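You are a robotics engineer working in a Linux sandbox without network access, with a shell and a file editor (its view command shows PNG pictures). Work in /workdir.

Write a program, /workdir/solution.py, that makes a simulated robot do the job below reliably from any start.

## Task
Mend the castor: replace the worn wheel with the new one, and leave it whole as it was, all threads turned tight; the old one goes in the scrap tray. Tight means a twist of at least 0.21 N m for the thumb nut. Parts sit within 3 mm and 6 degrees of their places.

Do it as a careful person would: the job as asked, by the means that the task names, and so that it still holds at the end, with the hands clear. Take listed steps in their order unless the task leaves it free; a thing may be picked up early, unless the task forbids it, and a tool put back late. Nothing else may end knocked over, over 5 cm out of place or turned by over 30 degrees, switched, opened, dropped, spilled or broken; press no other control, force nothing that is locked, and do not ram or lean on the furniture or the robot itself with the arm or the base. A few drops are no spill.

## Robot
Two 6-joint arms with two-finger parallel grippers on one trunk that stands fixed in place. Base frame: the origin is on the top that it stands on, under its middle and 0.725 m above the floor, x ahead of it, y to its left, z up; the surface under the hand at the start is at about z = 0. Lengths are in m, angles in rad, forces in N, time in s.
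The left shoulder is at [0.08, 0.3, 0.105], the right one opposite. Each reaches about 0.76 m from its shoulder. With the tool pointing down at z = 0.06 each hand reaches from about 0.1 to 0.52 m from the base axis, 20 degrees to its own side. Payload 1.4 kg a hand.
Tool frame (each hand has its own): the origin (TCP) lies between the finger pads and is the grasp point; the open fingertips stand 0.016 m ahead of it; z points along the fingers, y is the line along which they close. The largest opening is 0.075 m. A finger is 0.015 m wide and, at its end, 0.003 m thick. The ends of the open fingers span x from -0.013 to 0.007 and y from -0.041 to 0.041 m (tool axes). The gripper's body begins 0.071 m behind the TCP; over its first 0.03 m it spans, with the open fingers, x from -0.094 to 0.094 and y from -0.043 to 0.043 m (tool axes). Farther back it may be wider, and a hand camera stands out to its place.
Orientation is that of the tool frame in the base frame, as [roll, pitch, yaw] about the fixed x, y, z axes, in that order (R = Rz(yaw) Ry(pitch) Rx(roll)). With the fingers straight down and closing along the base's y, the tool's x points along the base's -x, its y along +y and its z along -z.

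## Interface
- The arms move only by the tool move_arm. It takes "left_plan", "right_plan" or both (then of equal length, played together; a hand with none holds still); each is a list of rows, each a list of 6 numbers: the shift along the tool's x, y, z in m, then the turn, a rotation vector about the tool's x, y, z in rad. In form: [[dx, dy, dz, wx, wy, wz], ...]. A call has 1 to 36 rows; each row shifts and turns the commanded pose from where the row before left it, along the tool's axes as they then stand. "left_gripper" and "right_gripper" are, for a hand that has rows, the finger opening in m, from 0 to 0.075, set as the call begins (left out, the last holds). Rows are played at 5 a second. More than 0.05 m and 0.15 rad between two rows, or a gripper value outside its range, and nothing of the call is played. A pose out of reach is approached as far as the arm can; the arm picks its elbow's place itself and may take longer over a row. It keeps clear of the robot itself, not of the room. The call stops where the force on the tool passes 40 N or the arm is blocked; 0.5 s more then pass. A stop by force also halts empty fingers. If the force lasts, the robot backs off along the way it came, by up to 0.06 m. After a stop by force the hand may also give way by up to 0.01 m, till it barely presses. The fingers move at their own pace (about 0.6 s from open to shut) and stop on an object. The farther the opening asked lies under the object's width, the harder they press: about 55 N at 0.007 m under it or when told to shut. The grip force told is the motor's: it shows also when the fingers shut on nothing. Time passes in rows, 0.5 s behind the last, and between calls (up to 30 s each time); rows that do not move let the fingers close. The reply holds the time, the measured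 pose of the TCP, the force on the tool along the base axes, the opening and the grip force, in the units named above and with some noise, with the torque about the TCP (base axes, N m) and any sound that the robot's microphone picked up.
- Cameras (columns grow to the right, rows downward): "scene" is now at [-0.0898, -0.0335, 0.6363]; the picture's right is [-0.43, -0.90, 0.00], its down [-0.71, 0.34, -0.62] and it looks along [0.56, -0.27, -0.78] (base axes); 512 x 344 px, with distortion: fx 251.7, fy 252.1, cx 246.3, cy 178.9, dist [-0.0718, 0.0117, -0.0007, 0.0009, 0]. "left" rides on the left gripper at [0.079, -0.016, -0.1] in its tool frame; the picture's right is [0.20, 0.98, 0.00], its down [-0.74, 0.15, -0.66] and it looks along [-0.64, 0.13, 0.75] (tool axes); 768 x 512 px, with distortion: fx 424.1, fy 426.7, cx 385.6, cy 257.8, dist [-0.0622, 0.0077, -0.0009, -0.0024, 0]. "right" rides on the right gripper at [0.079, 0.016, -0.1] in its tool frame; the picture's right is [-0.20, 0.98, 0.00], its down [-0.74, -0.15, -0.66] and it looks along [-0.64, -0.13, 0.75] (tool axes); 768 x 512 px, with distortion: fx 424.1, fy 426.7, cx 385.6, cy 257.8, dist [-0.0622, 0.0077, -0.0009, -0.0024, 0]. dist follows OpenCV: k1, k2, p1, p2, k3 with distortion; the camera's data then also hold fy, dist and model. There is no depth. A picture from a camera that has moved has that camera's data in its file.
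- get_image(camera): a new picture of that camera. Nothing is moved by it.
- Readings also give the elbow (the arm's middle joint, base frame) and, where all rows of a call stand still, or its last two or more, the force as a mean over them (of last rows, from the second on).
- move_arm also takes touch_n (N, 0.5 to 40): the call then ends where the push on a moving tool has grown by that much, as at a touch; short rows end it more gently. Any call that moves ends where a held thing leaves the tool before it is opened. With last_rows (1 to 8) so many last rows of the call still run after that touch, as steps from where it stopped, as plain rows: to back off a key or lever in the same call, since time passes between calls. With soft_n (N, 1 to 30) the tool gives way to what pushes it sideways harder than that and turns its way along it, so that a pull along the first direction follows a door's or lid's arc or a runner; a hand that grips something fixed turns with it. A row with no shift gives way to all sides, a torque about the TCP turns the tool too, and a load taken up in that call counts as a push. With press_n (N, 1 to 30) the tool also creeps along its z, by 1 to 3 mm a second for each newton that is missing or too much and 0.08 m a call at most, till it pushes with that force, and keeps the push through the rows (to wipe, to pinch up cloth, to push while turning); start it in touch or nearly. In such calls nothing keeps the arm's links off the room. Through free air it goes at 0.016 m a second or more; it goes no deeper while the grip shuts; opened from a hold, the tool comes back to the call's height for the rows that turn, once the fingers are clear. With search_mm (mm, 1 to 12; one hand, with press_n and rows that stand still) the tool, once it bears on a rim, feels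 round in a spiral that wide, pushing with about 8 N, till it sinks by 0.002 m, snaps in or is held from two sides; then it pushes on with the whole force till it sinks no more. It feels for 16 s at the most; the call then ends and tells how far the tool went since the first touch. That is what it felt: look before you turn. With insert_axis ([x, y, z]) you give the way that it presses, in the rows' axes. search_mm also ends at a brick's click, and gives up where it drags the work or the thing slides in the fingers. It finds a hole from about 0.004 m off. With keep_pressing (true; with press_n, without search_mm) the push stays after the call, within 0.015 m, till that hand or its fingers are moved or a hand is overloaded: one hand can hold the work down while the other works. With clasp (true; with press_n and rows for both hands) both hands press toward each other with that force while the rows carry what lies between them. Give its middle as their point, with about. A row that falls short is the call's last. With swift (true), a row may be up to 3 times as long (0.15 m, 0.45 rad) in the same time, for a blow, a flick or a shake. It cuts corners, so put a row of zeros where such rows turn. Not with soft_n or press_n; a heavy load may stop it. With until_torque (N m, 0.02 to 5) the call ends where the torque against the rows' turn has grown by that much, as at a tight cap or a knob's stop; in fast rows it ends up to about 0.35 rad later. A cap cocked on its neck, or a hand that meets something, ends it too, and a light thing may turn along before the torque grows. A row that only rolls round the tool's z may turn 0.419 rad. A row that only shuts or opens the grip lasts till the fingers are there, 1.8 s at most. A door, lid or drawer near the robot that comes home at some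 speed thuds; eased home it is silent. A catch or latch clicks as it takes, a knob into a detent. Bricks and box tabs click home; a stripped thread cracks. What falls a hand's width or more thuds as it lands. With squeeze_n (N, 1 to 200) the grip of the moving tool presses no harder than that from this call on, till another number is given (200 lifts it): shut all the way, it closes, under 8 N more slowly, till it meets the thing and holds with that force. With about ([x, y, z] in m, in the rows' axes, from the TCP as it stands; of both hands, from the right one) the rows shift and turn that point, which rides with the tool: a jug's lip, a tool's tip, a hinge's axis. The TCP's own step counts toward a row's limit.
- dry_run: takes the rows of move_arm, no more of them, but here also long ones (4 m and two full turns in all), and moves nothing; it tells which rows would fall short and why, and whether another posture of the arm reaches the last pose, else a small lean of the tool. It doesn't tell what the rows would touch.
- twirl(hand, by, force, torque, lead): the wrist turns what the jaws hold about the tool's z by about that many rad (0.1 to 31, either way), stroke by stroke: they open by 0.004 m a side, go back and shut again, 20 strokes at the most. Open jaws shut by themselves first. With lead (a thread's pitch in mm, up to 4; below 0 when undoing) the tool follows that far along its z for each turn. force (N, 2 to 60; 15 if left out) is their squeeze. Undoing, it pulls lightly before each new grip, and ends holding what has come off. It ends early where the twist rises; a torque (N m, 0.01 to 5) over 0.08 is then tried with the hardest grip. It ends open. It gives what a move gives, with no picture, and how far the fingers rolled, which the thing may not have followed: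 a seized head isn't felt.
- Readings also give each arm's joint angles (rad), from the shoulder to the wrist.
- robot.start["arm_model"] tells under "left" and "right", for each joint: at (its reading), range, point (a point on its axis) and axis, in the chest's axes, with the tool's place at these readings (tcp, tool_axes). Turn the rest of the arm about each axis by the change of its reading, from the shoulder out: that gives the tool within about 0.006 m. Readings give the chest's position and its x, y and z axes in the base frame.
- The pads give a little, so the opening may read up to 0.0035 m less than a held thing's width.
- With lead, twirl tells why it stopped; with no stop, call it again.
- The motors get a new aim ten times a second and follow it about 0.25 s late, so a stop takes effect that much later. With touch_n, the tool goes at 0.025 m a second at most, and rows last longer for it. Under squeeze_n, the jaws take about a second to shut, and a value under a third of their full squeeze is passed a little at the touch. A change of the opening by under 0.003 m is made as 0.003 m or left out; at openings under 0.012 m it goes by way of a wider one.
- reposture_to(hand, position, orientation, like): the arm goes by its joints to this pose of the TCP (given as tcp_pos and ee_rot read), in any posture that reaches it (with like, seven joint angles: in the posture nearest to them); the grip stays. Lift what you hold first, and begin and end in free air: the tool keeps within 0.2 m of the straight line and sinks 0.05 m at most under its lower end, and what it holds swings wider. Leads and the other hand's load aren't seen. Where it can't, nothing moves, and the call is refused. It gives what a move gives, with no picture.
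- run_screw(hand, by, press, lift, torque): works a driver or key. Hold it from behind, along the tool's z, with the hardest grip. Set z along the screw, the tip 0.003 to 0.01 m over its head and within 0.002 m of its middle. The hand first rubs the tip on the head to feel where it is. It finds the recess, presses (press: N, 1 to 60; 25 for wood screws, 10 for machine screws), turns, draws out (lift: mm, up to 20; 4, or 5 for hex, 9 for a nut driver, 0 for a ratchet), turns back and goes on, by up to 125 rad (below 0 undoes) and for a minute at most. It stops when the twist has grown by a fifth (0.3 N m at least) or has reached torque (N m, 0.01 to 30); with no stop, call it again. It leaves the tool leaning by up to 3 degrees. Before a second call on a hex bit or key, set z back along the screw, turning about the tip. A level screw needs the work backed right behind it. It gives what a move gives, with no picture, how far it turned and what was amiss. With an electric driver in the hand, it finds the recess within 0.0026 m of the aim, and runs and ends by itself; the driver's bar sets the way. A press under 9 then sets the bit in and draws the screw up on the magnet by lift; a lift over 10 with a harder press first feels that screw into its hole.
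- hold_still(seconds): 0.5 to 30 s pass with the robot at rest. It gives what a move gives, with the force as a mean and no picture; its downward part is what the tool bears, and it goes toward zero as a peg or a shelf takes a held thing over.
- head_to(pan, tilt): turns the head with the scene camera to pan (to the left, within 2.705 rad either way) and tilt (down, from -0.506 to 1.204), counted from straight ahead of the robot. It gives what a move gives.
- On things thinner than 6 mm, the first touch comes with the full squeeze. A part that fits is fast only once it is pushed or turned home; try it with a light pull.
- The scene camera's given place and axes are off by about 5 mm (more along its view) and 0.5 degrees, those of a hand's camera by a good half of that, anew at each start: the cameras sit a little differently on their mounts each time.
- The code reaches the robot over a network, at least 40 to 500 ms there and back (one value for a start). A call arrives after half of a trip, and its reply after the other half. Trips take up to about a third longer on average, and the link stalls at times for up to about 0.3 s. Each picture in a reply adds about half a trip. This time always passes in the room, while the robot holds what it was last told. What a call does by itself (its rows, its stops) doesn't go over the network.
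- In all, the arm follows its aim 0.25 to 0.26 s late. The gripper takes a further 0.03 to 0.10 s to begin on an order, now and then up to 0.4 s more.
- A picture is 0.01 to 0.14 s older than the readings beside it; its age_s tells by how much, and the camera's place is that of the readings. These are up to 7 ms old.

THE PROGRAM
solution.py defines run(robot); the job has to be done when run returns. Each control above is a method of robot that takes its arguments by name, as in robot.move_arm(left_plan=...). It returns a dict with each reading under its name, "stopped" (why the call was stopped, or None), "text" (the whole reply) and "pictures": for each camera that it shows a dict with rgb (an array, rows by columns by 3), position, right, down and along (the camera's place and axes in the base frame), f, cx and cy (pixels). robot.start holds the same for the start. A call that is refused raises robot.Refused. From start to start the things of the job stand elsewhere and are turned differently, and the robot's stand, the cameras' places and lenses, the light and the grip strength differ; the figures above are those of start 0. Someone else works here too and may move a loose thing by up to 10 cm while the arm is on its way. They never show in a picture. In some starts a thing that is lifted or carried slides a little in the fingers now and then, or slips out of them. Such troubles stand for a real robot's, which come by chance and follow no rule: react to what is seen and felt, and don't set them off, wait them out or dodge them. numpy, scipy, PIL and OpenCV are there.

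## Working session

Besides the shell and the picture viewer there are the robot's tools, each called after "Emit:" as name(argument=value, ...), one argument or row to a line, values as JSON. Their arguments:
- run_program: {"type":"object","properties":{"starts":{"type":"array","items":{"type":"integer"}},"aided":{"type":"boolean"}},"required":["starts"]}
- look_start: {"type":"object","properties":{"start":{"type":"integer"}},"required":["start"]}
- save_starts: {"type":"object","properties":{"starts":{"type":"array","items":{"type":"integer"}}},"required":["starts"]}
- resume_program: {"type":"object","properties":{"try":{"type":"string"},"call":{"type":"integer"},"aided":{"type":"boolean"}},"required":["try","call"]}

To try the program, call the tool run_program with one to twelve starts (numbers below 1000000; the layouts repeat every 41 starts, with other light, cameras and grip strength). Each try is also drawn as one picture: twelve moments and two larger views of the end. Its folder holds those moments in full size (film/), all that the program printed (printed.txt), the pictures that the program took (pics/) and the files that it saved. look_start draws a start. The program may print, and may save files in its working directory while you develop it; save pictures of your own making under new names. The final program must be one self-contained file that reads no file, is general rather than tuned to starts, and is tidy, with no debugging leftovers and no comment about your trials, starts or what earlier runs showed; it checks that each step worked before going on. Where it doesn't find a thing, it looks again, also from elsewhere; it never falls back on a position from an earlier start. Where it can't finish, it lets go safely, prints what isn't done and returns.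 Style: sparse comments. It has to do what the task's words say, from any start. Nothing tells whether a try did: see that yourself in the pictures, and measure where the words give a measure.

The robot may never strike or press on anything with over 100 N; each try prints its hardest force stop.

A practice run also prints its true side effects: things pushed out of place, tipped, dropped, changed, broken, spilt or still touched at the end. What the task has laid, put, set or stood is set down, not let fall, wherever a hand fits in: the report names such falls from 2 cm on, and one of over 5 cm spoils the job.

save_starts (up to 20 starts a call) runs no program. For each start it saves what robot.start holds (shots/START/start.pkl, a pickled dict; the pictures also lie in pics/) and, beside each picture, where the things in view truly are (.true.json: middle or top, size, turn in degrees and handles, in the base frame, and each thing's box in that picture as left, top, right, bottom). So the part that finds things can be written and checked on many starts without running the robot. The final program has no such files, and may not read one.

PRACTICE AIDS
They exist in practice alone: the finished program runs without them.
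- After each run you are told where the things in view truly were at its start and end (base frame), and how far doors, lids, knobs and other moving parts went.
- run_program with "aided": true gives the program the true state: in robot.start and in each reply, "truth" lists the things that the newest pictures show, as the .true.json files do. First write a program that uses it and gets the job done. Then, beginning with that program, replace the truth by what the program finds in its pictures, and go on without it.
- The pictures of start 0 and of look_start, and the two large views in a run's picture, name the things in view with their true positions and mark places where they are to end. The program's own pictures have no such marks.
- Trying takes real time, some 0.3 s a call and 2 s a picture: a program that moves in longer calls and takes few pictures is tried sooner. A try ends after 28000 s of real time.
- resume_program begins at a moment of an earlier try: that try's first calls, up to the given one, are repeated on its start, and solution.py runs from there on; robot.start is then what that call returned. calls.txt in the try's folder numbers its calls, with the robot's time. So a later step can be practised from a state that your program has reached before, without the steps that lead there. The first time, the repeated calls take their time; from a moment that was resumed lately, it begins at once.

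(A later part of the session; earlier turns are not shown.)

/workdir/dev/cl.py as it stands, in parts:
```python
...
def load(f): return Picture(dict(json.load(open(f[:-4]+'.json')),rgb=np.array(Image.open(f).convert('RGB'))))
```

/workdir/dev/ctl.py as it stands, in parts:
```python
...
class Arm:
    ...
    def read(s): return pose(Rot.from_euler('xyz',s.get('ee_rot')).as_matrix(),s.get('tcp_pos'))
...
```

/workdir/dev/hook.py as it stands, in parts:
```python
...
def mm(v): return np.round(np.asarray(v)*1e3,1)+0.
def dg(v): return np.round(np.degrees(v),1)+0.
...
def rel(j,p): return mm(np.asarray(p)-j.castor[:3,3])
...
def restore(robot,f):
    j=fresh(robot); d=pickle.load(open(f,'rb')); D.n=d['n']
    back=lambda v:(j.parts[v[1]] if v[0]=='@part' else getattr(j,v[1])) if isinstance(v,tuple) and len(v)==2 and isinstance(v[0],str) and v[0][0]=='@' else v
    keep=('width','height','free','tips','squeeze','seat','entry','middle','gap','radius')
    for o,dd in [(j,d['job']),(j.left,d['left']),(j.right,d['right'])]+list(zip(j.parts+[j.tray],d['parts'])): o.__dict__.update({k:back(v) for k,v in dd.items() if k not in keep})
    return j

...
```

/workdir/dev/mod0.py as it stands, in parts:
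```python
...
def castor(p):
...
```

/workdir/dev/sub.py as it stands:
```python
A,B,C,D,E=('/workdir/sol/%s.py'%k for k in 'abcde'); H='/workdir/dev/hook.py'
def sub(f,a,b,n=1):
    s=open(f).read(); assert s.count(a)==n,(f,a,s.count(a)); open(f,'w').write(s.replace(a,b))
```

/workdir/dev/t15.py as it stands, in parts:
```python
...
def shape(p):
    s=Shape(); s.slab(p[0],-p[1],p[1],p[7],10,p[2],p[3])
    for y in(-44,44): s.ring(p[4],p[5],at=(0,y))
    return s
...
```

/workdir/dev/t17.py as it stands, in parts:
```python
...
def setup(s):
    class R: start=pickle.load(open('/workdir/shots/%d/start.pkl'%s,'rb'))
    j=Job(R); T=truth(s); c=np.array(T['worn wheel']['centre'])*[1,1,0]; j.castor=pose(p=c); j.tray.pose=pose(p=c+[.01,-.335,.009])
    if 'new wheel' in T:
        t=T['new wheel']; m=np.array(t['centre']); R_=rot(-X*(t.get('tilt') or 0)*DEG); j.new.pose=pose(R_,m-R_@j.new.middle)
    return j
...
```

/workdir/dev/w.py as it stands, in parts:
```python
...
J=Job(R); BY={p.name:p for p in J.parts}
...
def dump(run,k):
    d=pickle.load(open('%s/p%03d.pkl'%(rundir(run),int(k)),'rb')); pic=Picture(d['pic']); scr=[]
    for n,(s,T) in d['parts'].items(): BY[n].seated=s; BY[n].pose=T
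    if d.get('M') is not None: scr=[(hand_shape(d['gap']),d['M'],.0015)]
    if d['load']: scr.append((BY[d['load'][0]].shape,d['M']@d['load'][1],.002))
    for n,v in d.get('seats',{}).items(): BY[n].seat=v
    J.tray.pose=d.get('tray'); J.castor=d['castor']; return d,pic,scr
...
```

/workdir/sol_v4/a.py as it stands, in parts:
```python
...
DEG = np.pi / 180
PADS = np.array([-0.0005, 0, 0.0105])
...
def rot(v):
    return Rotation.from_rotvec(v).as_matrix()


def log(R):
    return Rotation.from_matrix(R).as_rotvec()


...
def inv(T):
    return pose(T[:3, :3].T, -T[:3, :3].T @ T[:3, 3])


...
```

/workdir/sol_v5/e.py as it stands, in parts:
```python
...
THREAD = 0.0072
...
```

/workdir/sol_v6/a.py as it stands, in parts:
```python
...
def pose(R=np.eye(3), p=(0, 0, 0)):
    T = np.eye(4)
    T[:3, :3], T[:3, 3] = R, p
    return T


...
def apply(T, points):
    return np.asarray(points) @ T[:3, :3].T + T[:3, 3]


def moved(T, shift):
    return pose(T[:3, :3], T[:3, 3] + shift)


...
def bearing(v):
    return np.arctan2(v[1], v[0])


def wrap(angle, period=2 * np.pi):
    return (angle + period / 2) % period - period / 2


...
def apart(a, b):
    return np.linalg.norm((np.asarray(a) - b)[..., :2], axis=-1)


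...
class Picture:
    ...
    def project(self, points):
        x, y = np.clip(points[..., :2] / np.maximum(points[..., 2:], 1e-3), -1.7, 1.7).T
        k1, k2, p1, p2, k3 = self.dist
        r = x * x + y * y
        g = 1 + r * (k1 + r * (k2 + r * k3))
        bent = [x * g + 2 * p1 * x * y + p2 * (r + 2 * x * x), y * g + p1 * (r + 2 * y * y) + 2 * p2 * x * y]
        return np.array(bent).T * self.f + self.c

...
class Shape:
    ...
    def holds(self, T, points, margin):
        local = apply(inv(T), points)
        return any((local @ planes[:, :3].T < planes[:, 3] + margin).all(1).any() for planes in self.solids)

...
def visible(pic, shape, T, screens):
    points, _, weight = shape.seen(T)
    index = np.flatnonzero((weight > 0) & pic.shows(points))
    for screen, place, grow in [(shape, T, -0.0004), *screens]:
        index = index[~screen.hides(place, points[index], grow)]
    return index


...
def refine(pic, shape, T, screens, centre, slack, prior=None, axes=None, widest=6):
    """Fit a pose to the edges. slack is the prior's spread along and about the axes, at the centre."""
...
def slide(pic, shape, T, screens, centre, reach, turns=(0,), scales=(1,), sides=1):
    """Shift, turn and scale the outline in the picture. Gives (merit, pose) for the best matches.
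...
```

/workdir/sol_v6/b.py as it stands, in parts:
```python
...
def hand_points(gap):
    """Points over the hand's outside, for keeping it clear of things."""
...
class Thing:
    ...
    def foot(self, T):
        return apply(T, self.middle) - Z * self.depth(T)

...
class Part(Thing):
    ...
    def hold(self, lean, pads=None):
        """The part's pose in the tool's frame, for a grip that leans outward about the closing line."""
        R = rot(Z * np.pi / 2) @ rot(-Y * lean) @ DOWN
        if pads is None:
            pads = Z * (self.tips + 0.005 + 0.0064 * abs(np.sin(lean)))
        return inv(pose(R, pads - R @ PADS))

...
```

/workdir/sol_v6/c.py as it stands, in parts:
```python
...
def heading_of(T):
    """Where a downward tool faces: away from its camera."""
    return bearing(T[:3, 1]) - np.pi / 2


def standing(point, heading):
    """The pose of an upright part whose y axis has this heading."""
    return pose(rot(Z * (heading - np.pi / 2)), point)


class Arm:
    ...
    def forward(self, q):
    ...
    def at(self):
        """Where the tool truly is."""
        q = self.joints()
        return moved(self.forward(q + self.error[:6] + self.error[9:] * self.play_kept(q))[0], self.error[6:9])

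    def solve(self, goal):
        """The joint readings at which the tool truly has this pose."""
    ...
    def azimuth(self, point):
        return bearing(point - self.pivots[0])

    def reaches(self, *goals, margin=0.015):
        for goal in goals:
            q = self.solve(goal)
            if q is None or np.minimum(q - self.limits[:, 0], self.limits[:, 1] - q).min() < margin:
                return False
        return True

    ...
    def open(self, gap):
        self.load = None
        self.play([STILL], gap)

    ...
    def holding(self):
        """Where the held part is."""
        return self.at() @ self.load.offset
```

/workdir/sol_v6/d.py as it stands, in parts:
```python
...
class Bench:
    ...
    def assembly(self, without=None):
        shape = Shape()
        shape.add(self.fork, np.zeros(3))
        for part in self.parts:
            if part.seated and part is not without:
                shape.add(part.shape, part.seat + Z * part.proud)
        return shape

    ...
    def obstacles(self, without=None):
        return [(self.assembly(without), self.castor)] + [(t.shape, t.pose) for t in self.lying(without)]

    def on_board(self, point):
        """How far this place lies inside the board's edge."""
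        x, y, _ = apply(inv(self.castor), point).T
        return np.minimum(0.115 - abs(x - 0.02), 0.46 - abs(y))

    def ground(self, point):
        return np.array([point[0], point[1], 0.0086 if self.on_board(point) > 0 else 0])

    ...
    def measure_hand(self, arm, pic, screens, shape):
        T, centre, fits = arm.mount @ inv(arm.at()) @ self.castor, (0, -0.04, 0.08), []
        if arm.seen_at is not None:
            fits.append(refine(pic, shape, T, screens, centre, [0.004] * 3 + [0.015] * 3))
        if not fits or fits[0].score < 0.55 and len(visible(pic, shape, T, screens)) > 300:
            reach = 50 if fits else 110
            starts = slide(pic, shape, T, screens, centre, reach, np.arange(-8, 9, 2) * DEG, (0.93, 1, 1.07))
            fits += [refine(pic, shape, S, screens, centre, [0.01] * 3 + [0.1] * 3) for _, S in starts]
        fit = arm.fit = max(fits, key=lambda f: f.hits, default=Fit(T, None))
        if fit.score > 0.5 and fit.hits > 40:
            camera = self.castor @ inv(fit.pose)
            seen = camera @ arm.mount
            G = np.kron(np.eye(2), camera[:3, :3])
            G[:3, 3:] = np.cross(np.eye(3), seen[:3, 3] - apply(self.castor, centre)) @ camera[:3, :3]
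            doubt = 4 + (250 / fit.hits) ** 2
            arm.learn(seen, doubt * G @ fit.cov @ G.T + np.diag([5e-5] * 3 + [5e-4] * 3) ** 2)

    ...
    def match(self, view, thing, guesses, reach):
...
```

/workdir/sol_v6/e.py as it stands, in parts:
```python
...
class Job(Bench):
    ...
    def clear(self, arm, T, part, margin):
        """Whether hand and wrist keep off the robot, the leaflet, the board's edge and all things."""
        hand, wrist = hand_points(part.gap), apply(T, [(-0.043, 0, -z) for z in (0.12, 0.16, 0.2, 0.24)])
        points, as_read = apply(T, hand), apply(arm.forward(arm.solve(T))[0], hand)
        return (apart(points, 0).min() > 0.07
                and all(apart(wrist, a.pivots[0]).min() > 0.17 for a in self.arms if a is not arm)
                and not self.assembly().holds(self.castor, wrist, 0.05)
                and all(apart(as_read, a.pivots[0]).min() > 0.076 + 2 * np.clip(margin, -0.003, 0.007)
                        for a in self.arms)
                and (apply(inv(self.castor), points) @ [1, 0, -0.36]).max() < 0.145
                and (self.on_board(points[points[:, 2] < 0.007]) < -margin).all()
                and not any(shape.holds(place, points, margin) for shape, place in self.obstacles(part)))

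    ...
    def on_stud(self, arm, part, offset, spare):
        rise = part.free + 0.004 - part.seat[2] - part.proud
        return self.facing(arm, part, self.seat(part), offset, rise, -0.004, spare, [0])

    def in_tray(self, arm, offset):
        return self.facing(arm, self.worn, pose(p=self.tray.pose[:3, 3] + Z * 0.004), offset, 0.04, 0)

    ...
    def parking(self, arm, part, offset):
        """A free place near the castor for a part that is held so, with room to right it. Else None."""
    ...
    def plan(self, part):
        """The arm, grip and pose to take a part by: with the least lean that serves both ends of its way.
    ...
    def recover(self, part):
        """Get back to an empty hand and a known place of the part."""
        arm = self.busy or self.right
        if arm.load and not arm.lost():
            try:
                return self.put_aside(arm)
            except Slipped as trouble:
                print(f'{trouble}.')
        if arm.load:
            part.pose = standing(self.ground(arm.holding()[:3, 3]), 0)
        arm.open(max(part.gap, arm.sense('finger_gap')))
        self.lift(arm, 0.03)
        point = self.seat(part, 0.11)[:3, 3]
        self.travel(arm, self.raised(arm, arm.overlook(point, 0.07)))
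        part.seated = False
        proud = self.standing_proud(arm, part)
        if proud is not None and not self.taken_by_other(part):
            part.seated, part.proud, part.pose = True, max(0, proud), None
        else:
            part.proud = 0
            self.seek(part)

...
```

```bash
cd /workdir; f(){ sed -n "$2p" runs/051_start$1/log.txt | grep -v "^  lower True\|^SAVED" | sed -E 's/ +/ /g' | cut -c1-170; echo; }; f 132 172,225; f 135 183,212; f 138 203,218; f 142 130,146; f 137 108,120
```

```text
L57 l t623 sc 0.79/542 inn [-0.7 -0.8 0.2] 0.2 tcp [ -0.9 0. 148.3] | spacer 0.79/55 off [-0.4 0.1 17.1] at [ 0.1 -0.9 131.2] tilt [0.1 0.1]
 lower False -> [-0.8 -1.2 79.2] F [ 3.1 -1.2 13.3]
 lift None -> [ -2.8 -0.3 116.9] F [ 0.6 0.6 -1.1]
L58 l t646 sc 0.80/572 inn [ 1. 1. -0.2] 0.2 tcp [ -1.8 0.7 116.7]
 proud spacer 0.3 0.86/50
 truth white spacer [ 0. -1. 87.] -91.0 0
STEP 12 install side plate t646 real 642 cpu 68
Trying again: no hand can get at the side plate.
RECOVER side plate
 truth side plate [ 69. 123. 14.] -47.0 0
 lift None -> [ -1.3 -0.2 147.5] F [-2.2 2.7 -1.6]
L59 l t658 sc 0.78/585 inn [ 0.3 -1.1 -0.2] 0.1 tcp [ -5.3 -41.7 179.5]
 proud side plate None 0.21/25
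L60 l t662 sc 0.83/419 inn [0.8 3. 0.4] 0.5 tcp [ 44.4 127.1 179.6]
 loc side plate 0.76/108 at [ 69.2 124.9 7.1] ax [0. 0. 1.] hd -46.8
 truth side plate [ 69. 123. 14.] -47.0 0
PLAN side plate left lean 6.0 at [ 69.2 124.9 7.1] yaw -30.4
L61 l t665 sc 0.82/91 inn [ 1.2 -2.7 -0.8] 1.3 tcp [ 69.8 124.5 45.9]
 loc side plate 0.60/70 at [ 71.2 118.4 5.5] ax [0. 0.04 1. ] hd -47.6
L62 l t668 sc 0.82/58 inn [ 0.4 -0.5 0.1] 0.2 tcp [ 71.1 120.3 30.1]
 loc side plate 0.58/70 at [ 71. 118.4 6.2] ax [0.02 0.04 1. ] hd -47.8
L63 l t671 sc 0.80/57 inn [ 0.1 -0.8 0.2] 0.2 tcp [ 70.6 120.1 24.9]
 loc side plate 0.58/68 at [ 71.1 119. 6.8] ax [0.03 0.05 1. ] hd -47.5
 picked gap 33.1 off [ 1.5 -3.4 17.4]
L64 l t676 sc 0.82/53 inn [ 0.3 -0.8 0.3] 0.2 tcp [ 73.8 121.4 24.5] | side plate 0.57/53 off [ 1.7 0.2 17.2] at [ 74. 120.8 7.2] tilt [0.7 1.4]
 lift None -> [ 74.7 120.5 25.8] F [ 3.3 -0.7 -0.2]
L65 l t683 sc 0.48/109 inn [0. 0. 0.] 0.0 tcp [ -1.6 -45.1 159.6] | side plate 0.69/64 off [ 1.5 0.4 17.5] at [ -1.5 -45.7 142.1] tilt [0.6 0.2]
L66 l t688 sc 0.36/90 inn [0. 0. 0.] 0.0 tcp [ -0.1 -43.4 148.5] | side plate 0.56/52 off [ 1.6 0.1 17. ] at [ -0.1 -43.8 131.4] tilt [ 0.1 -0.3]
 lower False -> [ 0. -44. 125.8] F [ 2.4 -2.6 8.9]
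 lift None -> [ 0.4 -44.2 136.7] F [-2.4 2.7 -2.8]
 lower False -> [ -0.8 -43.3 123.2] F [ 1.9 -3. 10.6]
 lift None -> [ -0.4 -44.2 134.6] F [-2.4 3.7 -2.1]
 lower False -> [ -0.3 -44.6 123.1] F [ 2. -3.5 10.7]
 lift None -> [ 0. -45.3 135.1] F [-2.8 3.6 -2.9]
 lower False -> [ 0.3 -43.1 123.4] F [ 2.5 -2.9 9.2]
 lift None -> [ 0.5 -44. 134.5] F [-2.4 2.8 -2.7]
 lower False -> [ 1.7 -44.4 123. ] F [ 2.4 -4.6 12.1]
 lift None -> [ 1.8 -45.5 134.9] F [-3.2 3.6 -3.9]

L59 r t605 sc 0.87/111 inn [-0.7 -1.4 -2. ] 0.5 tcp [ 16.7 116.2 47.8]
 loc side plate 0.78/90 at [ 17.8 119.3 8.8] ax [ 0. -0.01 1. ] hd 28.3
L60 r t608 sc 0.80/69 inn [ 0.2 -0.2 -0.8] 0.1 tcp [ 18.1 117.2 31.2]
 loc side plate 0.74/85 at [ 17.8 119.1 8.7] ax [ 0. -0.01 1. ] hd 28.2
L61 r t611 sc 0.77/57 inn [ 0.5 -0.6 -0.1] 0.1 tcp [ 17.3 117.1 26.4]
 loc side plate 0.70/80 at [ 17.3 118.7 9.3] ax [0.01 0. 1. ] hd 28.2
 picked gap 33.3 off [ 1.1 0.4 17.2]
L62 r t616 sc 0.76/55 inn [ 0.4 -0.3 -0.1] 0.1 tcp [ 17.2 117.5 26.4] | side plate 0.68/60 off [ 0.7 -0.1 17.4] at [ 18.3 118.2 9.1] tilt [ 0.1 -0.4]
 lift None -> [ 18.9 118.2 29.1] F [-3.4 -4.9 -2.4]
Trying again: the side plate slipped out of the fingers.
RECOVER side plate
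 truth side plate [ 18. 118. 14.] -152.0 0
 lift None -> [ 16.4 114.1 202.1] F [-1.7 -1.5 -2. ]
L63 r t627 sc 0.79/604 inn [-0.1 0.9 0.2] 0.1 tcp [ -4.4 -46.5 177.3]
 proud side plate None 0.28/27
L64 l t633 sc 0.80/666 inn [-0.6 -0.9 1.5] 0.6 tcp [-12.3 141.7 181.1]
 loc side plate NOT FOUND
 search side plate 0.81/32 at [ 153.2 -251.6 -0.2] ax [0. 0. 1.] hd 89.9
L65 r t645 sc 0.99/59 inn [ 0.4 -0.3 0.3] 0.1 tcp [ 105.9 -257.5 179.4]
 loc side plate 0.47/44 at [ 113. -271.5 -0.3] ax [0. 0. 1.] hd 90.0
L66 l t652 sc 0.82/627 inn [0.3 0.3 0.2] 0.2 tcp [ 6.5 161.9 179.4]
 search side plate 0.77/110 at [ 22. 122.7 8.2] ax [0.01 0.01 1. ] hd 209.0
L67 l t658 sc 0.81/669 inn [0.9 0.4 0. ] 0.1 tcp [ -8.1 147.5 178.4]
 loc side plate 0.76/109 at [ 21.4 122.1 8.7] ax [0.01 0. 1. ] hd 209.0
 truth side plate [ 21. 122. 14.] -151.0 0
PLAN side plate right lean 9.0 at [ 21.4 122.1 8.7] yaw -29.1
L68 r t668 sc 0.87/98 inn [-0.7 -1. -2.1] 0.5 tcp [ 18.3 118.5 46.4]
 loc side plate 0.79/91 at [ 21.8 122.8 8.7] ax [ 0. -0.01 1. ] hd 209.2
L69 r t671 sc 0.77/58 inn [ 0.6 -1.3 -0.9] 0.3 tcp [ 19.1 119.1 29.5]

 truth side plate [ -1. -44. 99.] -90.0 0
STEP 13 install rear nut t708 real 741 cpu 87
PLAN rear nut right lean 6.0 at [-145.9 -139.2 0.4] yaw 0.0
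L66 r t719 sc 0.64/95 inn [-0.4 0.5 0.4] 0.1 tcp [-147.8 -139.7 43.5]
 loc rear nut NOT FOUND
 search rear nut NOT FOUND
L67 r t751 sc 0.74/292 inn [-2.7 1.6 -0.2] 0.5 tcp [-158.5 -165.8 179. ]
 loc rear nut NOT FOUND
 search rear nut 0.81/40 at [-195.8 -183.1 -1.1] ax [0. 0. 1.] hd 90.2
L68 r t755 sc 0.72/189 inn [-1.2 -1.3 0.2] 0.6 tcp [-202.7 -213.5 177.2]
 loc rear nut 0.65/81 at [-194.3 -183. -1.7] ax [ 0. -0.01 1. ] hd 87.2
 lift None -> [-203.1 -214.1 198.9] F [-0.1 0.4 -1. ]
PLAN rear nut right lean 6.0 at [-194.3 -183. -1.7] yaw -30.0
L69 r t762 sc 0.93/22 inn [0. 0. 0.] 0.0 tcp [-195.9 -183.5 42.2]
 loc rear nut 0.70/84 at [-196.2 -182.5 -0.9] ax [ 0. -0.01 1. ] hd 87.3

 truth yellow axle cap [-146. -20. 8.] -6.0 0
STEP 10 install new wheel t500 real 553 cpu 67
PLAN new wheel right lean 15.0 at [-68.3 160.4 7.9] yaw 0.0
L43 r t508 sc 0.91/40 inn [ 0.2 -1.5 -1.5] 0.4 tcp [-68.6 155.2 78.3]
 loc new wheel NOT FOUND
 search new wheel NOT FOUND
L44 l t526 sc 0.86/236 inn [-1.3 -1.3 0.9] 0.3 tcp [-87.5 186.1 181.8]
 loc new wheel NOT FOUND
 search new wheel 0.88/484 at [-14.1 195.1 8.7] ax [0. 0. 1.] hd 90.1
L45 l t530 sc 0.77/202 inn [2.5 0.8 0.3] 0.5 tcp [-36. 219.3 181.2]
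 loc new wheel 0.89/517 at [-11.7 194.2 7.7] ax [0. 0. 1.] hd 90.2
PLAN new wheel right lean 15.0 at [-11.7 194.2 7.7] yaw 0.0
L46 r t540 sc 0.98/56 inn [-0.6 -1.1 -1.6] 0.4 tcp [-14.1 190.5 78.7]
 loc new wheel 0.82/323 at [-14.5 193.8 11.1] ax [0. 0. 1.] hd 92.0
L47 r t543 sc 0.97/50 inn [ 0.7 -0.7 -0.3] 0.2 tcp [-15.2 189.1 65.5]
 loc new wheel 0.82/325 at [-14.4 194.2 10.7] ax [0. 0. 1.] hd 87.8

L40 r t569 sc 0.70/83 inn [ 0.3 -0.3 0.2] 0.1 tcp [-1.9 -3.2 86. ] | worn wheel 0.71/274 off [ 9. -0.1 48.5] at [ 0. 0. 36.9] tilt [0.2 0. ]
 lift None -> [ 0.9 0.4 138.7] F [-2.3 -4.5 -5.8]
L41 r t583 sc 0.49/18 inn [0. 0. 0.] 0.0 tcp [ 0.6 -337.3 97.4] | worn wheel 0.76/289 off [ 8.7 -0.1 48.8] at [ 4.2 -337.9 48. ] tilt [0.6 0.3]
 lower False -> [ 6.4 -336.8 8.3] F [-0.1 0. 12.9]
 lift None -> [ 3.3 -335.5 81.6] F [ 1. -0.9 -1.9]
L42 r t607 sc 0.60/29 inn [0. 0. 0.] 0.0 tcp [ 3.3 -335.5 81.6]
 loc worn wheel NOT FOUND
 search worn wheel 0.82/335 at [ 6.4 -337.2 9.3] ax [0.02 0.02 1. ] hd 94.7
 truth new wheel [-52. 413. 31.] -26.0 0
 truth worn wheel [ 9. -336. 35.] -155.0 0
STEP 6 gather spacer t607 real 606 cpu 64
 truth white spacer [ 51. 162. 15.] -58.0 0
```

```bash
cd /workdir; sed -n 205,214p runs/051_start134/log.txt | sed -E 's/ +/ /g' | cut -c1-120; cat > dev/t39.py <<'P'
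import sys,time,os; os.chdir('/tmp')
exec(''.join(open('/workdir/sol/%s.py'%k).read() for k in 'abcde')+open('/workdir/dev/hook.py').read())
print=_print
class R: start=pickle.load(open('/workdir/shots/0/start.pkl','rb')); Refused=KeyError
def why(j,arm,part,G,rise=.035):
    q=arm.solve(G)
    if q is None: return 'reach'
    if not arm.reaches(G,moved(G,Z*rise),margin=.03): return 'lim'
    hand=hand_points(part.gap); pts,ar=apply(G,hand),apply(arm.forward(q)[0],hand)
    ob=max([m for m in (-9,-2,2,7,14) if not any(s.holds(T,pts,m/1e3) for s,T in j.obstacles(part))],default=-99)
    return 'sh%.0f lf%.0f ed%.0f ob%d'%(1e3*min(apart(ar,a.pivots[0]).min() for a in j.arms),1e3*(apply(inv(j.castor),pts)@[1,0,-.36]).max(),1e3*j.on_board(pts[pts[:,2]<.007]).max(initial=-.099),ob)
if __name__=='__main__':
    j=restore(R,sys.argv[1]); part={p.name:p for p in j.parts}[sys.argv[2]]; P=part.pose
    print(rel(j,P[:3,3]),P[:3,2],mm(part.foot(P)))
    for arm in j.arms:
        for turn in (0,np.pi):
            Q=P@pose(rot(Z*turn)); print(arm.name,dg(wrap(bearing(Q[:3,1])-arm.azimuth(Q[:3,3]))),[why(j,arm,part,Q@inv(part.hold(l*DEG))) for l in (0,6,12,21,30)])
P
python3 dev/t39.py /workdir/runs/051_start132/s12.state "side plate"; grep -A8 "^PLAN side plate" runs/051_start132/log.txt | head -16 | sed -E 's/ +/ /g' | cut -c1-170; grep "loc   side plate" runs/051_start132/log.txt | head -1
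```

```text
SAVED s13 729.2
PLAN rear nut right lean 9.0 at [-146.2 -137.9 -0.2] yaw 0.0
L66 r t741 sc 0.56/65 inn [ 0.4 -0.1 0.7] 0.1 tcp [-147.9 -139.5 44.2]
 loc rear nut NOT FOUND
 search rear nut 0.75/67 at [-179.6 -83.9 -0.3] ax [0. 0.01 1. ] hd 90.0
 lift None -> [-148.3 -139.4 65.8] F [-0.1 0.1 -1.1]
PLAN rear nut left lean 9.0 at [-179.6 -83.9 -0.3] yaw 0.0
L67 l t757 sc 0.78/100 inn [-1.2 1.6 -1.4] 0.6 tcp [-182.3 -79.4 42. ]
 loc rear nut 0.69/90 at [-180.2 -85. 0.1] ax [0.01 0. 1. ] hd 89.9
L68 l t760 sc 0.80/73 inn [0.9 0.3 1. ] 0.1 tcp [-179.7 -82.7 27.9]
[ 74.2 115.2   2.2] [0.00002157 0.01827352 0.99983303] [376.  198.5   1.1]
left -29.5 ['sh216 lf147 ed87 ob14', 'sh210 lf139 ed86 ob14', 'sh206 lf130 ed86 ob14', 'sh201 lf117 ed85 ob14', 'sh198 lf103 ed84 ob14']
left 150.5 ['lim', 'lim', 'lim', 'lim', 'lim']
right -105.0 ['reach', 'reach', 'reach', 'reach', 'reach']
right 75.0 ['reach', 'reach', 'reach', 'reach', 'reach']
PLAN side plate left lean 6.0 at [ 0. -44. 94.] yaw -42.8
L27 l t406 sc 0.74/399 inn [ 0.4 0.1 -1. ] 0.2 tcp [ 0.3 -41.8 130.8]
L28 l t408 sc 0.73/400 inn [0.4 0.3 0.3] 0.0 tcp [ -0.3 -41.1 117.4]
 picked gap 33.1 off [-1. 0. 17.]
L29 l t411 sc 0.85/288 inn [-0.5 -0.1 0.3] 0.1 tcp [ -0.5 -41.4 111.1] | side plate 0.67/61 off [-0.7 -0.1 17.1] at [ -0.6 -43.8 94.2] tilt [ 0.1 -0.4]
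 lift None -> [ -0.1 -43.6 139.1] F [-3.4 4.5 -3.1]
PARK [ 70.1 120. 8.6] yaw -30.0
L30 l t420 sc 0.82/88 inn [ 2. -2.8 -1.6] 0.8 tcp [ 70.3 118.1 43.4] | side plate 0.65/60 off [-0.8 0. 17.3] at [ 72. 115.9 26.3] tilt [-0.1 1. ]
 lower False -> [ 69.7 120. 4.9] F [ 2.4 -0.6 12.1]
--
PLAN side plate left lean 6.0 at [ 69.2 124.9 7.1] yaw -30.4
L61 l t665 sc 0.82/91 inn [ 1.2 -2.7 -0.8] 1.3 tcp [ 69.8 124.5 45.9]
 loc side plate 0.60/70 at [ 71.2 118.4 5.5] ax [0. 0.04 1. ] hd -47.6
L62 l t668 sc 0.82/58 inn [ 0.4 -0.5 0.1] 0.2 tcp [ 71.1 120.3 30.1]
 loc side plate 0.58/70 at [ 71. 118.4 6.2] ax [0.02 0.04 1. ] hd -47.8
L63 l t671 sc 0.80/57 inn [ 0.1 -0.8 0.2] 0.2 tcp [ 70.6 120.1 24.9]
  loc   side plate 0.59/71 at [ 74.2 115.2   2.2] ax [0.   0.02 1.  ] hd -47.4
```

```bash
cd /workdir; python3 dev/w.py 51_132 2 1.3 140,130,680,440 1 31 62 64 66
```

```text
(no output)
```

View /workdir/pics/m.png

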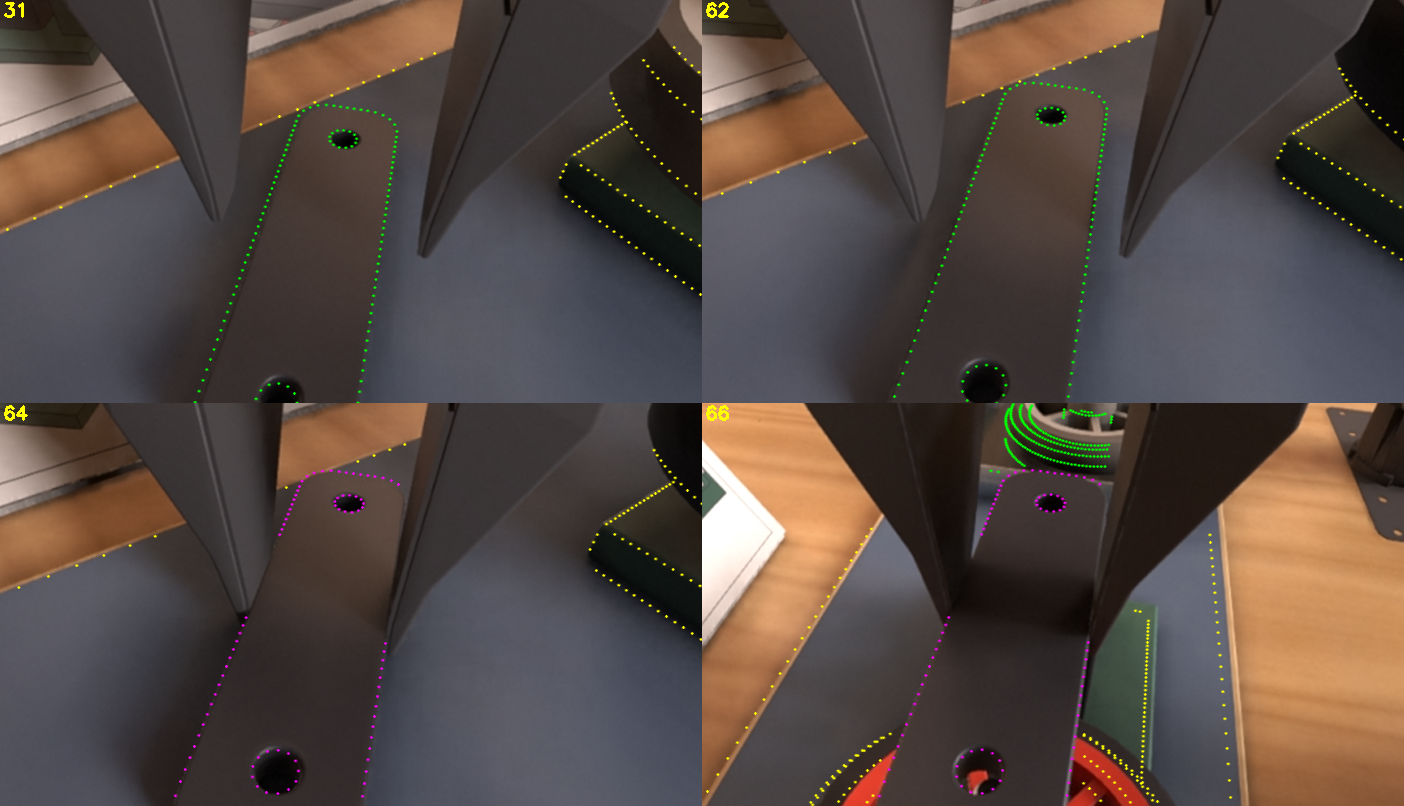

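```bash
cd /workdir; cat > dev/t40.py <<'P'
import re,glob,sys,collections
for run in sys.argv[1:]:
  for d in sorted(glob.glob('/workdir/runs/%03d_*'%int(run))):
    out=collections.defaultdict(list); st=''
    for l in open(d+'/log.txt'):
        if l.startswith('STEP'): st=l
        m=re.match(r'L(\d+) (.) t\d+ sc ([\d.]+)/(\d+) inn \[(.*?)\] .*\| (.*) [\d.]+/\d+ off .* at \[(.*?)\]',l)
        if m and 'install' in st and float(m[7].split()[2])>100: out[m[6]].append('%s%s/%s'%('L'+m[1]+':' if float(m[3])<.55 else '',m[3][1:],m[4]))
    print(d[-3:],*('%s %s |'%(k[:2],' '.join(v)) for k,v in out.items() if k in('new wheel','side plate','spacer')))
P
python3 dev/t40.py 51 32
```

```text
132 ne .68/213 .68/176 .80/121 .79/120 | sp .78/555 .79/542 | si L65:.48/109 L66:.36/90 L67:.39/98 |
133 ne .70/248 .68/230 .75/95 .76/101 | sp .87/430 .86/419 | si .84/214 .83/210 |
134 ne .74/210 .74/188 .79/106 .78/108 | sp .83/573 .83/563 | si .77/188 .81/192 |
135 ne .69/266 .67/226 .81/105 .76/112 | sp .83/399 .82/394 | si .83/214 .83/214 |
136 ne .69/152 .66/173 .84/127 .82/129 | sp .83/533 .82/518 | si .78/235 .79/237 |
137 ne .67/251 .68/206 .77/99 .75/108 | sp .82/574 .81/560 | si .72/200 .72/198 |
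138 ne .66/158 .64/156 .77/99 .79/106 | sp .81/536 .80/521 | si .80/172 .78/179 |
139 ne .72/258 .68/229 .78/86 .78/94 | sp .91/469 .90/456 | si .84/229 .84/213 |
140 ne .75/264 .73/266 .79/90 .78/94 | sp .84/471 .84/455 | si .85/239 .84/238 |
141 ne .75/266 .68/228 .78/97 .79/106 | sp .82/562 .82/540 | si .83/238 .86/240 |
142 ne .85/115 .75/145 .92/53 .87/66 | sp .81/454 .81/435 | si .88/219 .86/213 |
143 ne .69/246 .68/246 .75/91 .74/108 | sp .84/469 .84/454 | si .81/223 .82/228 |
100
101
102
103
104
105
106
113
t47
t65
t79
t99
```

```bash
cd /workdir; cat > dev/t41.py <<'P'
import sys,re; sys.path.insert(0,'/workdir/dev')
from w import *
for d_ in sorted(glob.glob('/workdir/runs/%03d_*'%int(sys.argv[1]))):
    for l in open(d_+'/log.txt'):
        m=re.match(r'L(\d+) (.) t\d+ sc ([\d.]+)/(\d+)',l)
        if m and float(m[3])<.6:
            key='%s_%s'%(sys.argv[1],d_.split('start')[-1]); d,pic,scr=dump(key,m[1]); shape=J.assembly(); T=d['T']@d['castor']; centre=(0,-.04,.08)
            n=len(visible(pic,shape,T,scr))
            starts=slide(pic,shape,T,scr,centre,24,np.arange(-2,3,1)*DEG)
            fits=[refine(pic,shape,S,scr,centre,[.004]*3+[.015]*3,T) for _,S in starts]
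            f=max(fits,key=lambda f:f.hits,default=None)
            if f: print(key,'L'+m[1],m[3],m[4],'n',n,d['load'] and d['load'][0],'-> %.2f/%d'%(f.score,f.hits),'px',np.round(pic.project(apply(f.pose,centre))-pic.project(apply(T,centre))),'deg %.1f'%(np.linalg.norm(log(f.pose[:3,:3]@T[:3,:3].T))/DEG))
P
python3 dev/t41.py 51
```

```text
51_132 L35 0.58 88 n 244 spacer -> 0.58/88 px [ 2. -1.] deg 0.3
51_132 L42 0.52 50 n 113 None -> 0.41/49 px [ -0. -16.] deg 0.7
51_132 L53 0.52 50 n 155 None -> 0.52/50 px [-3. -0.] deg 0.4
51_132 L54 0.53 42 n 129 None -> 0.56/44 px [-2. -2.] deg 0.4
51_132 L55 0.47 39 n 132 spacer -> 0.53/45 px [-9. -0.] deg 0.5
51_132 L65 0.48 109 n 253 side plate -> 0.77/191 px [-8.  6.] deg 0.9
51_132 L66 0.36 90 n 271 side plate -> 0.75/206 px [-9.  6.] deg 0.9
51_132 L67 0.39 98 n 282 side plate -> 0.75/205 px [-10.   7.] deg 1.0
51_132 L70 0.55 74 n 215 None -> 0.55/74 px [-2.  0.] deg 0.3
51_132 L71 0.53 64 n 182 None -> 0.54/65 px [-2.  1.] deg 0.1
51_132 L72 0.57 68 n 183 rear nut -> 0.57/68 px [-3.  0.] deg 0.6
51_132 L96 0.55 114 n 323 None -> 0.76/174 px [-12.  -3.] deg 0.7
51_133 L37 0.56 57 n 134 None -> 0.56/63 px [ -0. -14.] deg 1.2
51_133 L77 0.52 51 n 159 None -> 0.53/50 px [ 6. -4.] deg 0.5
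51_133 L78 0.49 41 n 138 None -> 0.62/52 px [ 4. -7.] deg 1.4
51_133 L79 0.47 43 n 157 axle nut -> 0.58/53 px [ 9. -9.] deg 0.9
51_133 L86 0.55 109 n 309 None -> 0.55/109 px [-1. -5.] deg 0.5
51_133 L88 0.52 68 n 193 None -> 0.63/85 px [-0. -4.] deg 0.6
51_133 L89 0.54 73 n 197 cap -> 0.61/84 px [  0. -10.] deg 0.4
51_133 L93 0.53 55 n 129 None -> 0.86/93 px [-0. -2.] deg 1.0
51_134 L37 0.57 110 n 316 None -> 0.76/165 px [-8.  1.] deg 0.9
51_134 L41 0.52 37 n 101 worn wheel -> 0.54/52 px [ -0. -15.] deg 0.8
51_134 L42 0.57 42 n 96 None -> 0.51/54 px [ -0. -17.] deg 0.6
51_134 L45 0.57 20 n 40 None -> 0.54/18 px [0. 0.] deg 0.5
51_134 L66 0.56 65 n 207 None -> 0.56/65 px [ 0. -1.] deg 0.4
51_134 L94 0.50 92 n 302 None -> 0.79/161 px [-7. -5.] deg 0.5
51_134 L95 0.58 108 n 306 None -> 0.76/160 px [-6.  0.] deg 0.6
51_135 L3 0.56 31 n 58 None -> 0.56/31 px [0. 0.] deg 0.4
51_135 L18 0.54 76 n 229 axle nut -> 0.54/74 px [-0.  1.] deg 0.4
51_135 L19 0.58 81 n 223 None -> 0.58/81 px [0. 1.] deg 0.2
51_135 L43 0.50 20 n 45 None -> 0.20/7 px [0. 0.] deg 1.3
51_135 L44 0.41 15 n 44 None -> 0.21/8 px [0. 0.] deg 0.5
51_135 L45 0.39 15 n 45 None -> 0.34/13 px [0. 0.] deg 0.5
51_135 L86 0.51 44 n 143 None -> 0.57/49 px [6. 2.] deg 0.4
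51_135 L87 0.50 38 n 127 None -> 0.52/40 px [0. 1.] deg 0.6
51_135 L88 0.51 42 n 135 axle nut -> 0.52/43 px [-2. -1.] deg 0.6
51_135 L98 0.51 61 n 175 cap -> 0.59/71 px [ 2. -8.] deg 0.5
51_137 L3 0.31 16 n 53 None -> 0.33/17 px [0. 0.] deg 0.7
51_137 L11 0.44 63 n 266 cap -> 0.73/111 px [  5. -10.] deg 0.8
51_137 L25 0.53 71 n 241 rear nut -> 0.52/70 px [-0. -1.] deg 0.4
51_137 L26 0.56 73 n 239 None -> 0.55/72 px [ 1. -0.] deg 0.2
51_137 L37 0.57 74 n 192 None -> 0.78/104 px [-15.  -8.] deg 0.9
51_137 L41 0.49 18 n 44 worn wheel -> 0.51/20 px [0. 3.] deg 0.6
51_137 L43 0.39 13 n 36 None -> 0.36/12 px [0. 0.] deg 0.3
51_137 L44 0.32 11 n 36 None -> 0.37/12 px [0. 0.] deg 0.3
51_137 L45 0.36 12 n 37 None -> 0.37/12 px [0. 0.] deg 0.3
51_137 L66 0.57 73 n 231 None -> 0.56/73 px [-2. -2.] deg 0.6
51_138 L25 0.59 88 n 272 rear nut -> 0.55/83 px [ 0. -3.] deg 0.4
51_138 L41 0.49 31 n 83 worn wheel -> 0.53/48 px [ -0. -29.] deg 1.3
51_138 L42 0.53 40 n 97 None -> 0.51/54 px [ -0. -32.] deg 1.2
51_138 L44 0.55 19 n 40 None -> 0.55/20 px [0. 0.] deg 0.5
51_138 L45 0.57 18 n 37 None -> 0.58/18 px [0. 0.] deg 0.4
51_138 L54 0.49 38 n 128 None -> 0.55/46 px [-5. -8.] deg 0.9
51_138 L55 0.53 44 n 143 spacer -> 0.57/51 px [-1. -3.] deg 0.8
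51_138 L96 0.47 89 n 297 None -> 0.76/163 px [-17. -15.] deg 1.6
51_138 L97 0.46 87 n 295 None -> 0.76/161 px [-17. -16.] deg 1.6
51_139 L35 0.55 82 n 343 spacer -> 0.49/78 px [-6.  0.] deg 2.0
51_139 L36 0.31 46 n 300 None -> 0.55/79 px [-1.  6.] deg 1.3
51_139 L43 0.54 22 n 47 None -> 0.55/23 px [0. 0.] deg 0.5
51_139 L45 0.54 19 n 39 None -> 0.56/19 px [0. 0.] deg 0.6
51_139 L52 0.54 87 n 315 None -> 0.54/87 px [-0. -3.] deg 0.3
51_139 L53 0.55 65 n 239 None -> 0.55/66 px [ 0. -0.] deg 0.1
51_139 L54 0.58 62 n 208 None -> 0.58/61 px [ 0. -1.] deg 0.1
51_139 L55 0.54 66 n 260 spacer -> 0.54/66 px [-0. -2.] deg 0.2
51_139 L77 0.58 70 n 201 None -> 0.59/71 px [ 6. -2.] deg 0.4
51_139 L78 0.50 50 n 170 None -> 0.55/58 px [12. -4.] deg 1.2
51_139 L87 0.55 88 n 255 None -> 0.57/90 px [-5. -5.] deg 0.7
51_139 L88 0.58 78 n 224 None -> 0.58/81 px [-0. -2.] deg 0.3
51_139 L89 0.57 81 n 226 cap -> 0.61/88 px [-1. -6.] deg 0.5
51_140 L3 0.58 30 n 53 None -> 0.60/31 px [0. 0.] deg 0.9
51_140 L43 0.37 14 n 44 None -> 0.22/8 px [0. 0.] deg 2.4
51_140 L44 0.38 13 n 42 None -> 0.19/6 px [0. 0.] deg 3.1
51_140 L45 0.38 13 n 40 None -> 0.35/12 px [0. 0.] deg 0.3
51_140 L77 0.56 57 n 169 None -> 0.58/59 px [12.  1.] deg 0.3
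51_140 L78 0.53 46 n 151 None -> 0.55/48 px [ 3. -2.] deg 0.5
51_140 L79 0.59 56 n 157 axle nut -> 0.60/57 px [ 20. -12.] deg 0.7
51_141 L37 0.58 68 n 160 None -> 0.89/107 px [-0. -7.] deg 0.7
51_141 L43 0.59 21 n 44 None -> 0.53/19 px [0. 0.] deg 0.5
51_141 L44 0.53 18 n 42 None -> 0.39/12 px [0. 0.] deg 0.7
51_141 L45 0.49 17 n 42 None -> 0.35/12 px [0. 0.] deg 1.0
51_141 L86 0.56 126 n 416 None -> 0.59/136 px [-1.  2.] deg 0.4
51_141 L89 0.59 86 n 255 cap -> 0.70/101 px [-1.  4.] deg 0.5
51_141 L93 0.57 71 n 171 None -> 0.86/108 px [-0. -6.] deg 0.8
51_141 L94 0.57 68 n 165 None -> 0.87/108 px [-0. -6.] deg 0.4
51_142 L18 0.59 62 n 189 axle nut -> 0.43/50 px [-0. -5.] deg 0.5
51_143 L0 0.35 309 n 1268 None -> 0.32/281 px [ 24. -22.] deg 1.8
51_143 L19 0.57 123 n 337 axle nut -> 0.57/123 px [ 1. -2.] deg 0.2
51_143 L38 0.53 59 n 150 None -> 0.82/93 px [ -0. -10.] deg 1.0
51_143 L42 0.50 15 n 30 worn wheel -> 0.50/14 px [0. 0.] deg 0.7
51_143 L46 0.55 24 n 49 None -> 0.25/10 px [0. 0.] deg 0.3
51_143 L80 0.59 76 n 212 axle nut -> 0.58/76 px [-9. -4.] deg 1.5
51_143 L87 0.58 124 n 375 None -> 0.58/126 px [-0. -2.] deg 0.5
51_143 L94 0.57 60 n 131 None -> 0.71/79 px [-0. -2.] deg 1.1
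```

```bash
cd /workdir/dev; python3 - <<'P'
from sub import *
sub(D,'''            fits.append(refine(pic, shape, T, screens, centre, [0.004] * 3 + [0.015] * 3))
        if not fits or fits[0].score < 0.55 and len(visible(pic, shape, T, screens)) > 300:
''','''            slack = [0.004] * 3 + [0.015] * 3
            fits.append(refine(pic, shape, T, screens, centre, slack))
            if fits[0].score < 0.7:
                starts = slide(pic, shape, T, screens, centre, 24, np.arange(-2, 3) * DEG)
                others = [refine(pic, shape, S, screens, centre, slack, T) for _, S in starts]
                fits += [f for f in others if f.score > 0.68 and f.hits > 1.15 * fits[0].hits]
        if not fits or fits[-1].score < 0.55 and len(visible(pic, shape, T, screens)) > 300:
''')
sub(E,'''                and (self.on_board(points[points[:, 2] < 0.007]) < -margin).all()
''','''                and (self.on_board(apply(T, PADS)) > 0 or (self.on_board(points[points[:, 2] < 0.007]) < -margin).all())
''')
sub(E,'''            part.pose = standing(self.ground(arm.holding()[:3, 3]), 0)
''','''            part.pose = standing(self.ground(arm.holding()[:3, 3]), heading_of(arm.at()))
''')
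P
cat > t42.py <<'P'
import sys; sys.path.insert(0,'/workdir/dev')
from t17 import *
for s in map(int,sys.argv[1:]):
    j=setup(s); rng=np.random.default_rng(s+int(os.environ.get("SEED",0)))
    for a in j.arms: a.error[:9]=rng.normal(0,1,9)*np.r_[np.array([1,.5,.5,2,2,3])*DEG,[.005]*3]
    out=['%d (%.2f,%.3f)'%(s,*j.castor[:2,3])]; t0=time.time()
    for p in(j.cap,j.axle_nut,j.rear_nut,j.plate,j.spacer,j.worn):
        if p in j.nuts: p.proud=THREAD
        a,o,Q=j.plan(p); p.seated=False; p.proud=0
        p.pose=j.in_tray(a,o) if p is j.worn else j.parking(a,p,o)
    for p in(j.new,j.spacer,j.plate,j.rear_nut,j.axle_nut,j.cap):
        P0=p.pose; n=0; res=''
        for rep in range(200):
            if n==6: break
            P=moved(P0,rot(Z*rng.uniform(0,6.28))@X*rng.uniform(.05,.1)); P[2,3]=j.ground(P[:3,3])[2]; pts=apply(P,p.shape.edges[::4,:3]); ins=j.on_board(pts)
            if ins.min()<0<ins.max() and p.radius<.03 or abs(P[2,3]-P0[2,3])>.003 or any(sh.holds(T,pts,.01) for sh,T in j.obstacles(p)) or min(apart(pts,q).min() for q in([0,0,0],*[a.pivots[0] for a in j.arms]))<.07: continue
            n+=1; p.pose=P
            try: a,o,Q=j.plan(p); res+='.' if j.on_stud(a,p,o,-.01) is not None else 'r'
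            except Trouble: res+='F(%d,%d)'%tuple((P-j.castor)[:2,3]*1e3)
        out.append('%s:%s'%(p.name[:2],res)); p.seated=True; p.pose=None
    print(*out,'%.0fs'%(time.time()-t0),flush=True)
P
cd ..; export OMP_NUM_THREADS=1; (timeout 550 python3 dev/t42.py 0 1 3 4 2 14 > /tmp/b1.txt &  timeout 550 python3 dev/t42.py 5 17 34 37 6 10 > /tmp/b2.txt; wait); cat /tmp/b[12].txt
```

```text
0 (0.30,-0.115) ne:...... sp:...... si:.F(-115,292)rF(-236,235)F(-220,244). re:...... ax:...... ca:..F(-221,78)... 89s
1 (0.25,0.035) ne:...... sp:...... si:..F(-113,4).F(-112,-32)F(-102,120) re:.F(-190,-224).... ax:...... ca:...... 76s
3 (0.30,-0.015) ne:...... sp:...... si:F(-202,107)F(-191,61)F(-108,179).F(-100,146). re:...... ax:...F(-210,24)F(-214,47). ca:...... 86s
4 (0.25,-0.015) ne:...... sp:...... si:..F(-197,154)F(-187,170)F(-98,131)F(-143,24) re:...... ax:...... ca:...... 47s
2 (0.30,-0.115) ne:...... sp:...... si:.F(-212,78)F(-107,142)F(-109,143)F(-110,152)F(-214,72) re:...... ax:...... ca:..F(-198,-81)... 40s
14 (0.25,0.035) ne:...... sp:F(-144,1)F(-107,-17).F(-178,5)F(-105,0). si:.F(-43,196).... re:...F(-213,-122).F(-158,-83) ax:...... ca:...... 80s
5 (0.30,0.085) ne:...... sp:F(-271,18)....F(-261,17) si:...... re:...F(-211,-110).. ax:...F(-198,120).. ca:...... 87s
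17 (0.30,-0.065) ne:...... sp:F(-200,85)..... si:.....F(-11,77) re:...... ax:....F(-216,102). ca:...... 69s
34 (0.25,-0.065) ne:...... sp:...... si:.F(133,140).F(130,157).. re:...... ax:F(-13,63)..... ca:..F(-143,53)F(-150,49).F(-153,38) 88s
37 (0.30,0.035) ne:...... sp:...... si:F(-195,-75)F(-194,-61)F(-118,34)..F(-183,-54) re:...... ax:...... ca:...F(25,57).. 27s
6 (0.30,0.085) ne:...... sp:...... si:...... re:.....F(-235,-168) ax:.F(-151,133).... ca:...... 34s
10 (0.30,-0.015) ne:...... sp:...... si:F(-247,143)F(-227,85)F(-111,71)F(-240,110).. re:...... ax:.....F(-221,-44) ca:..F(-214,-25)... 42s
```

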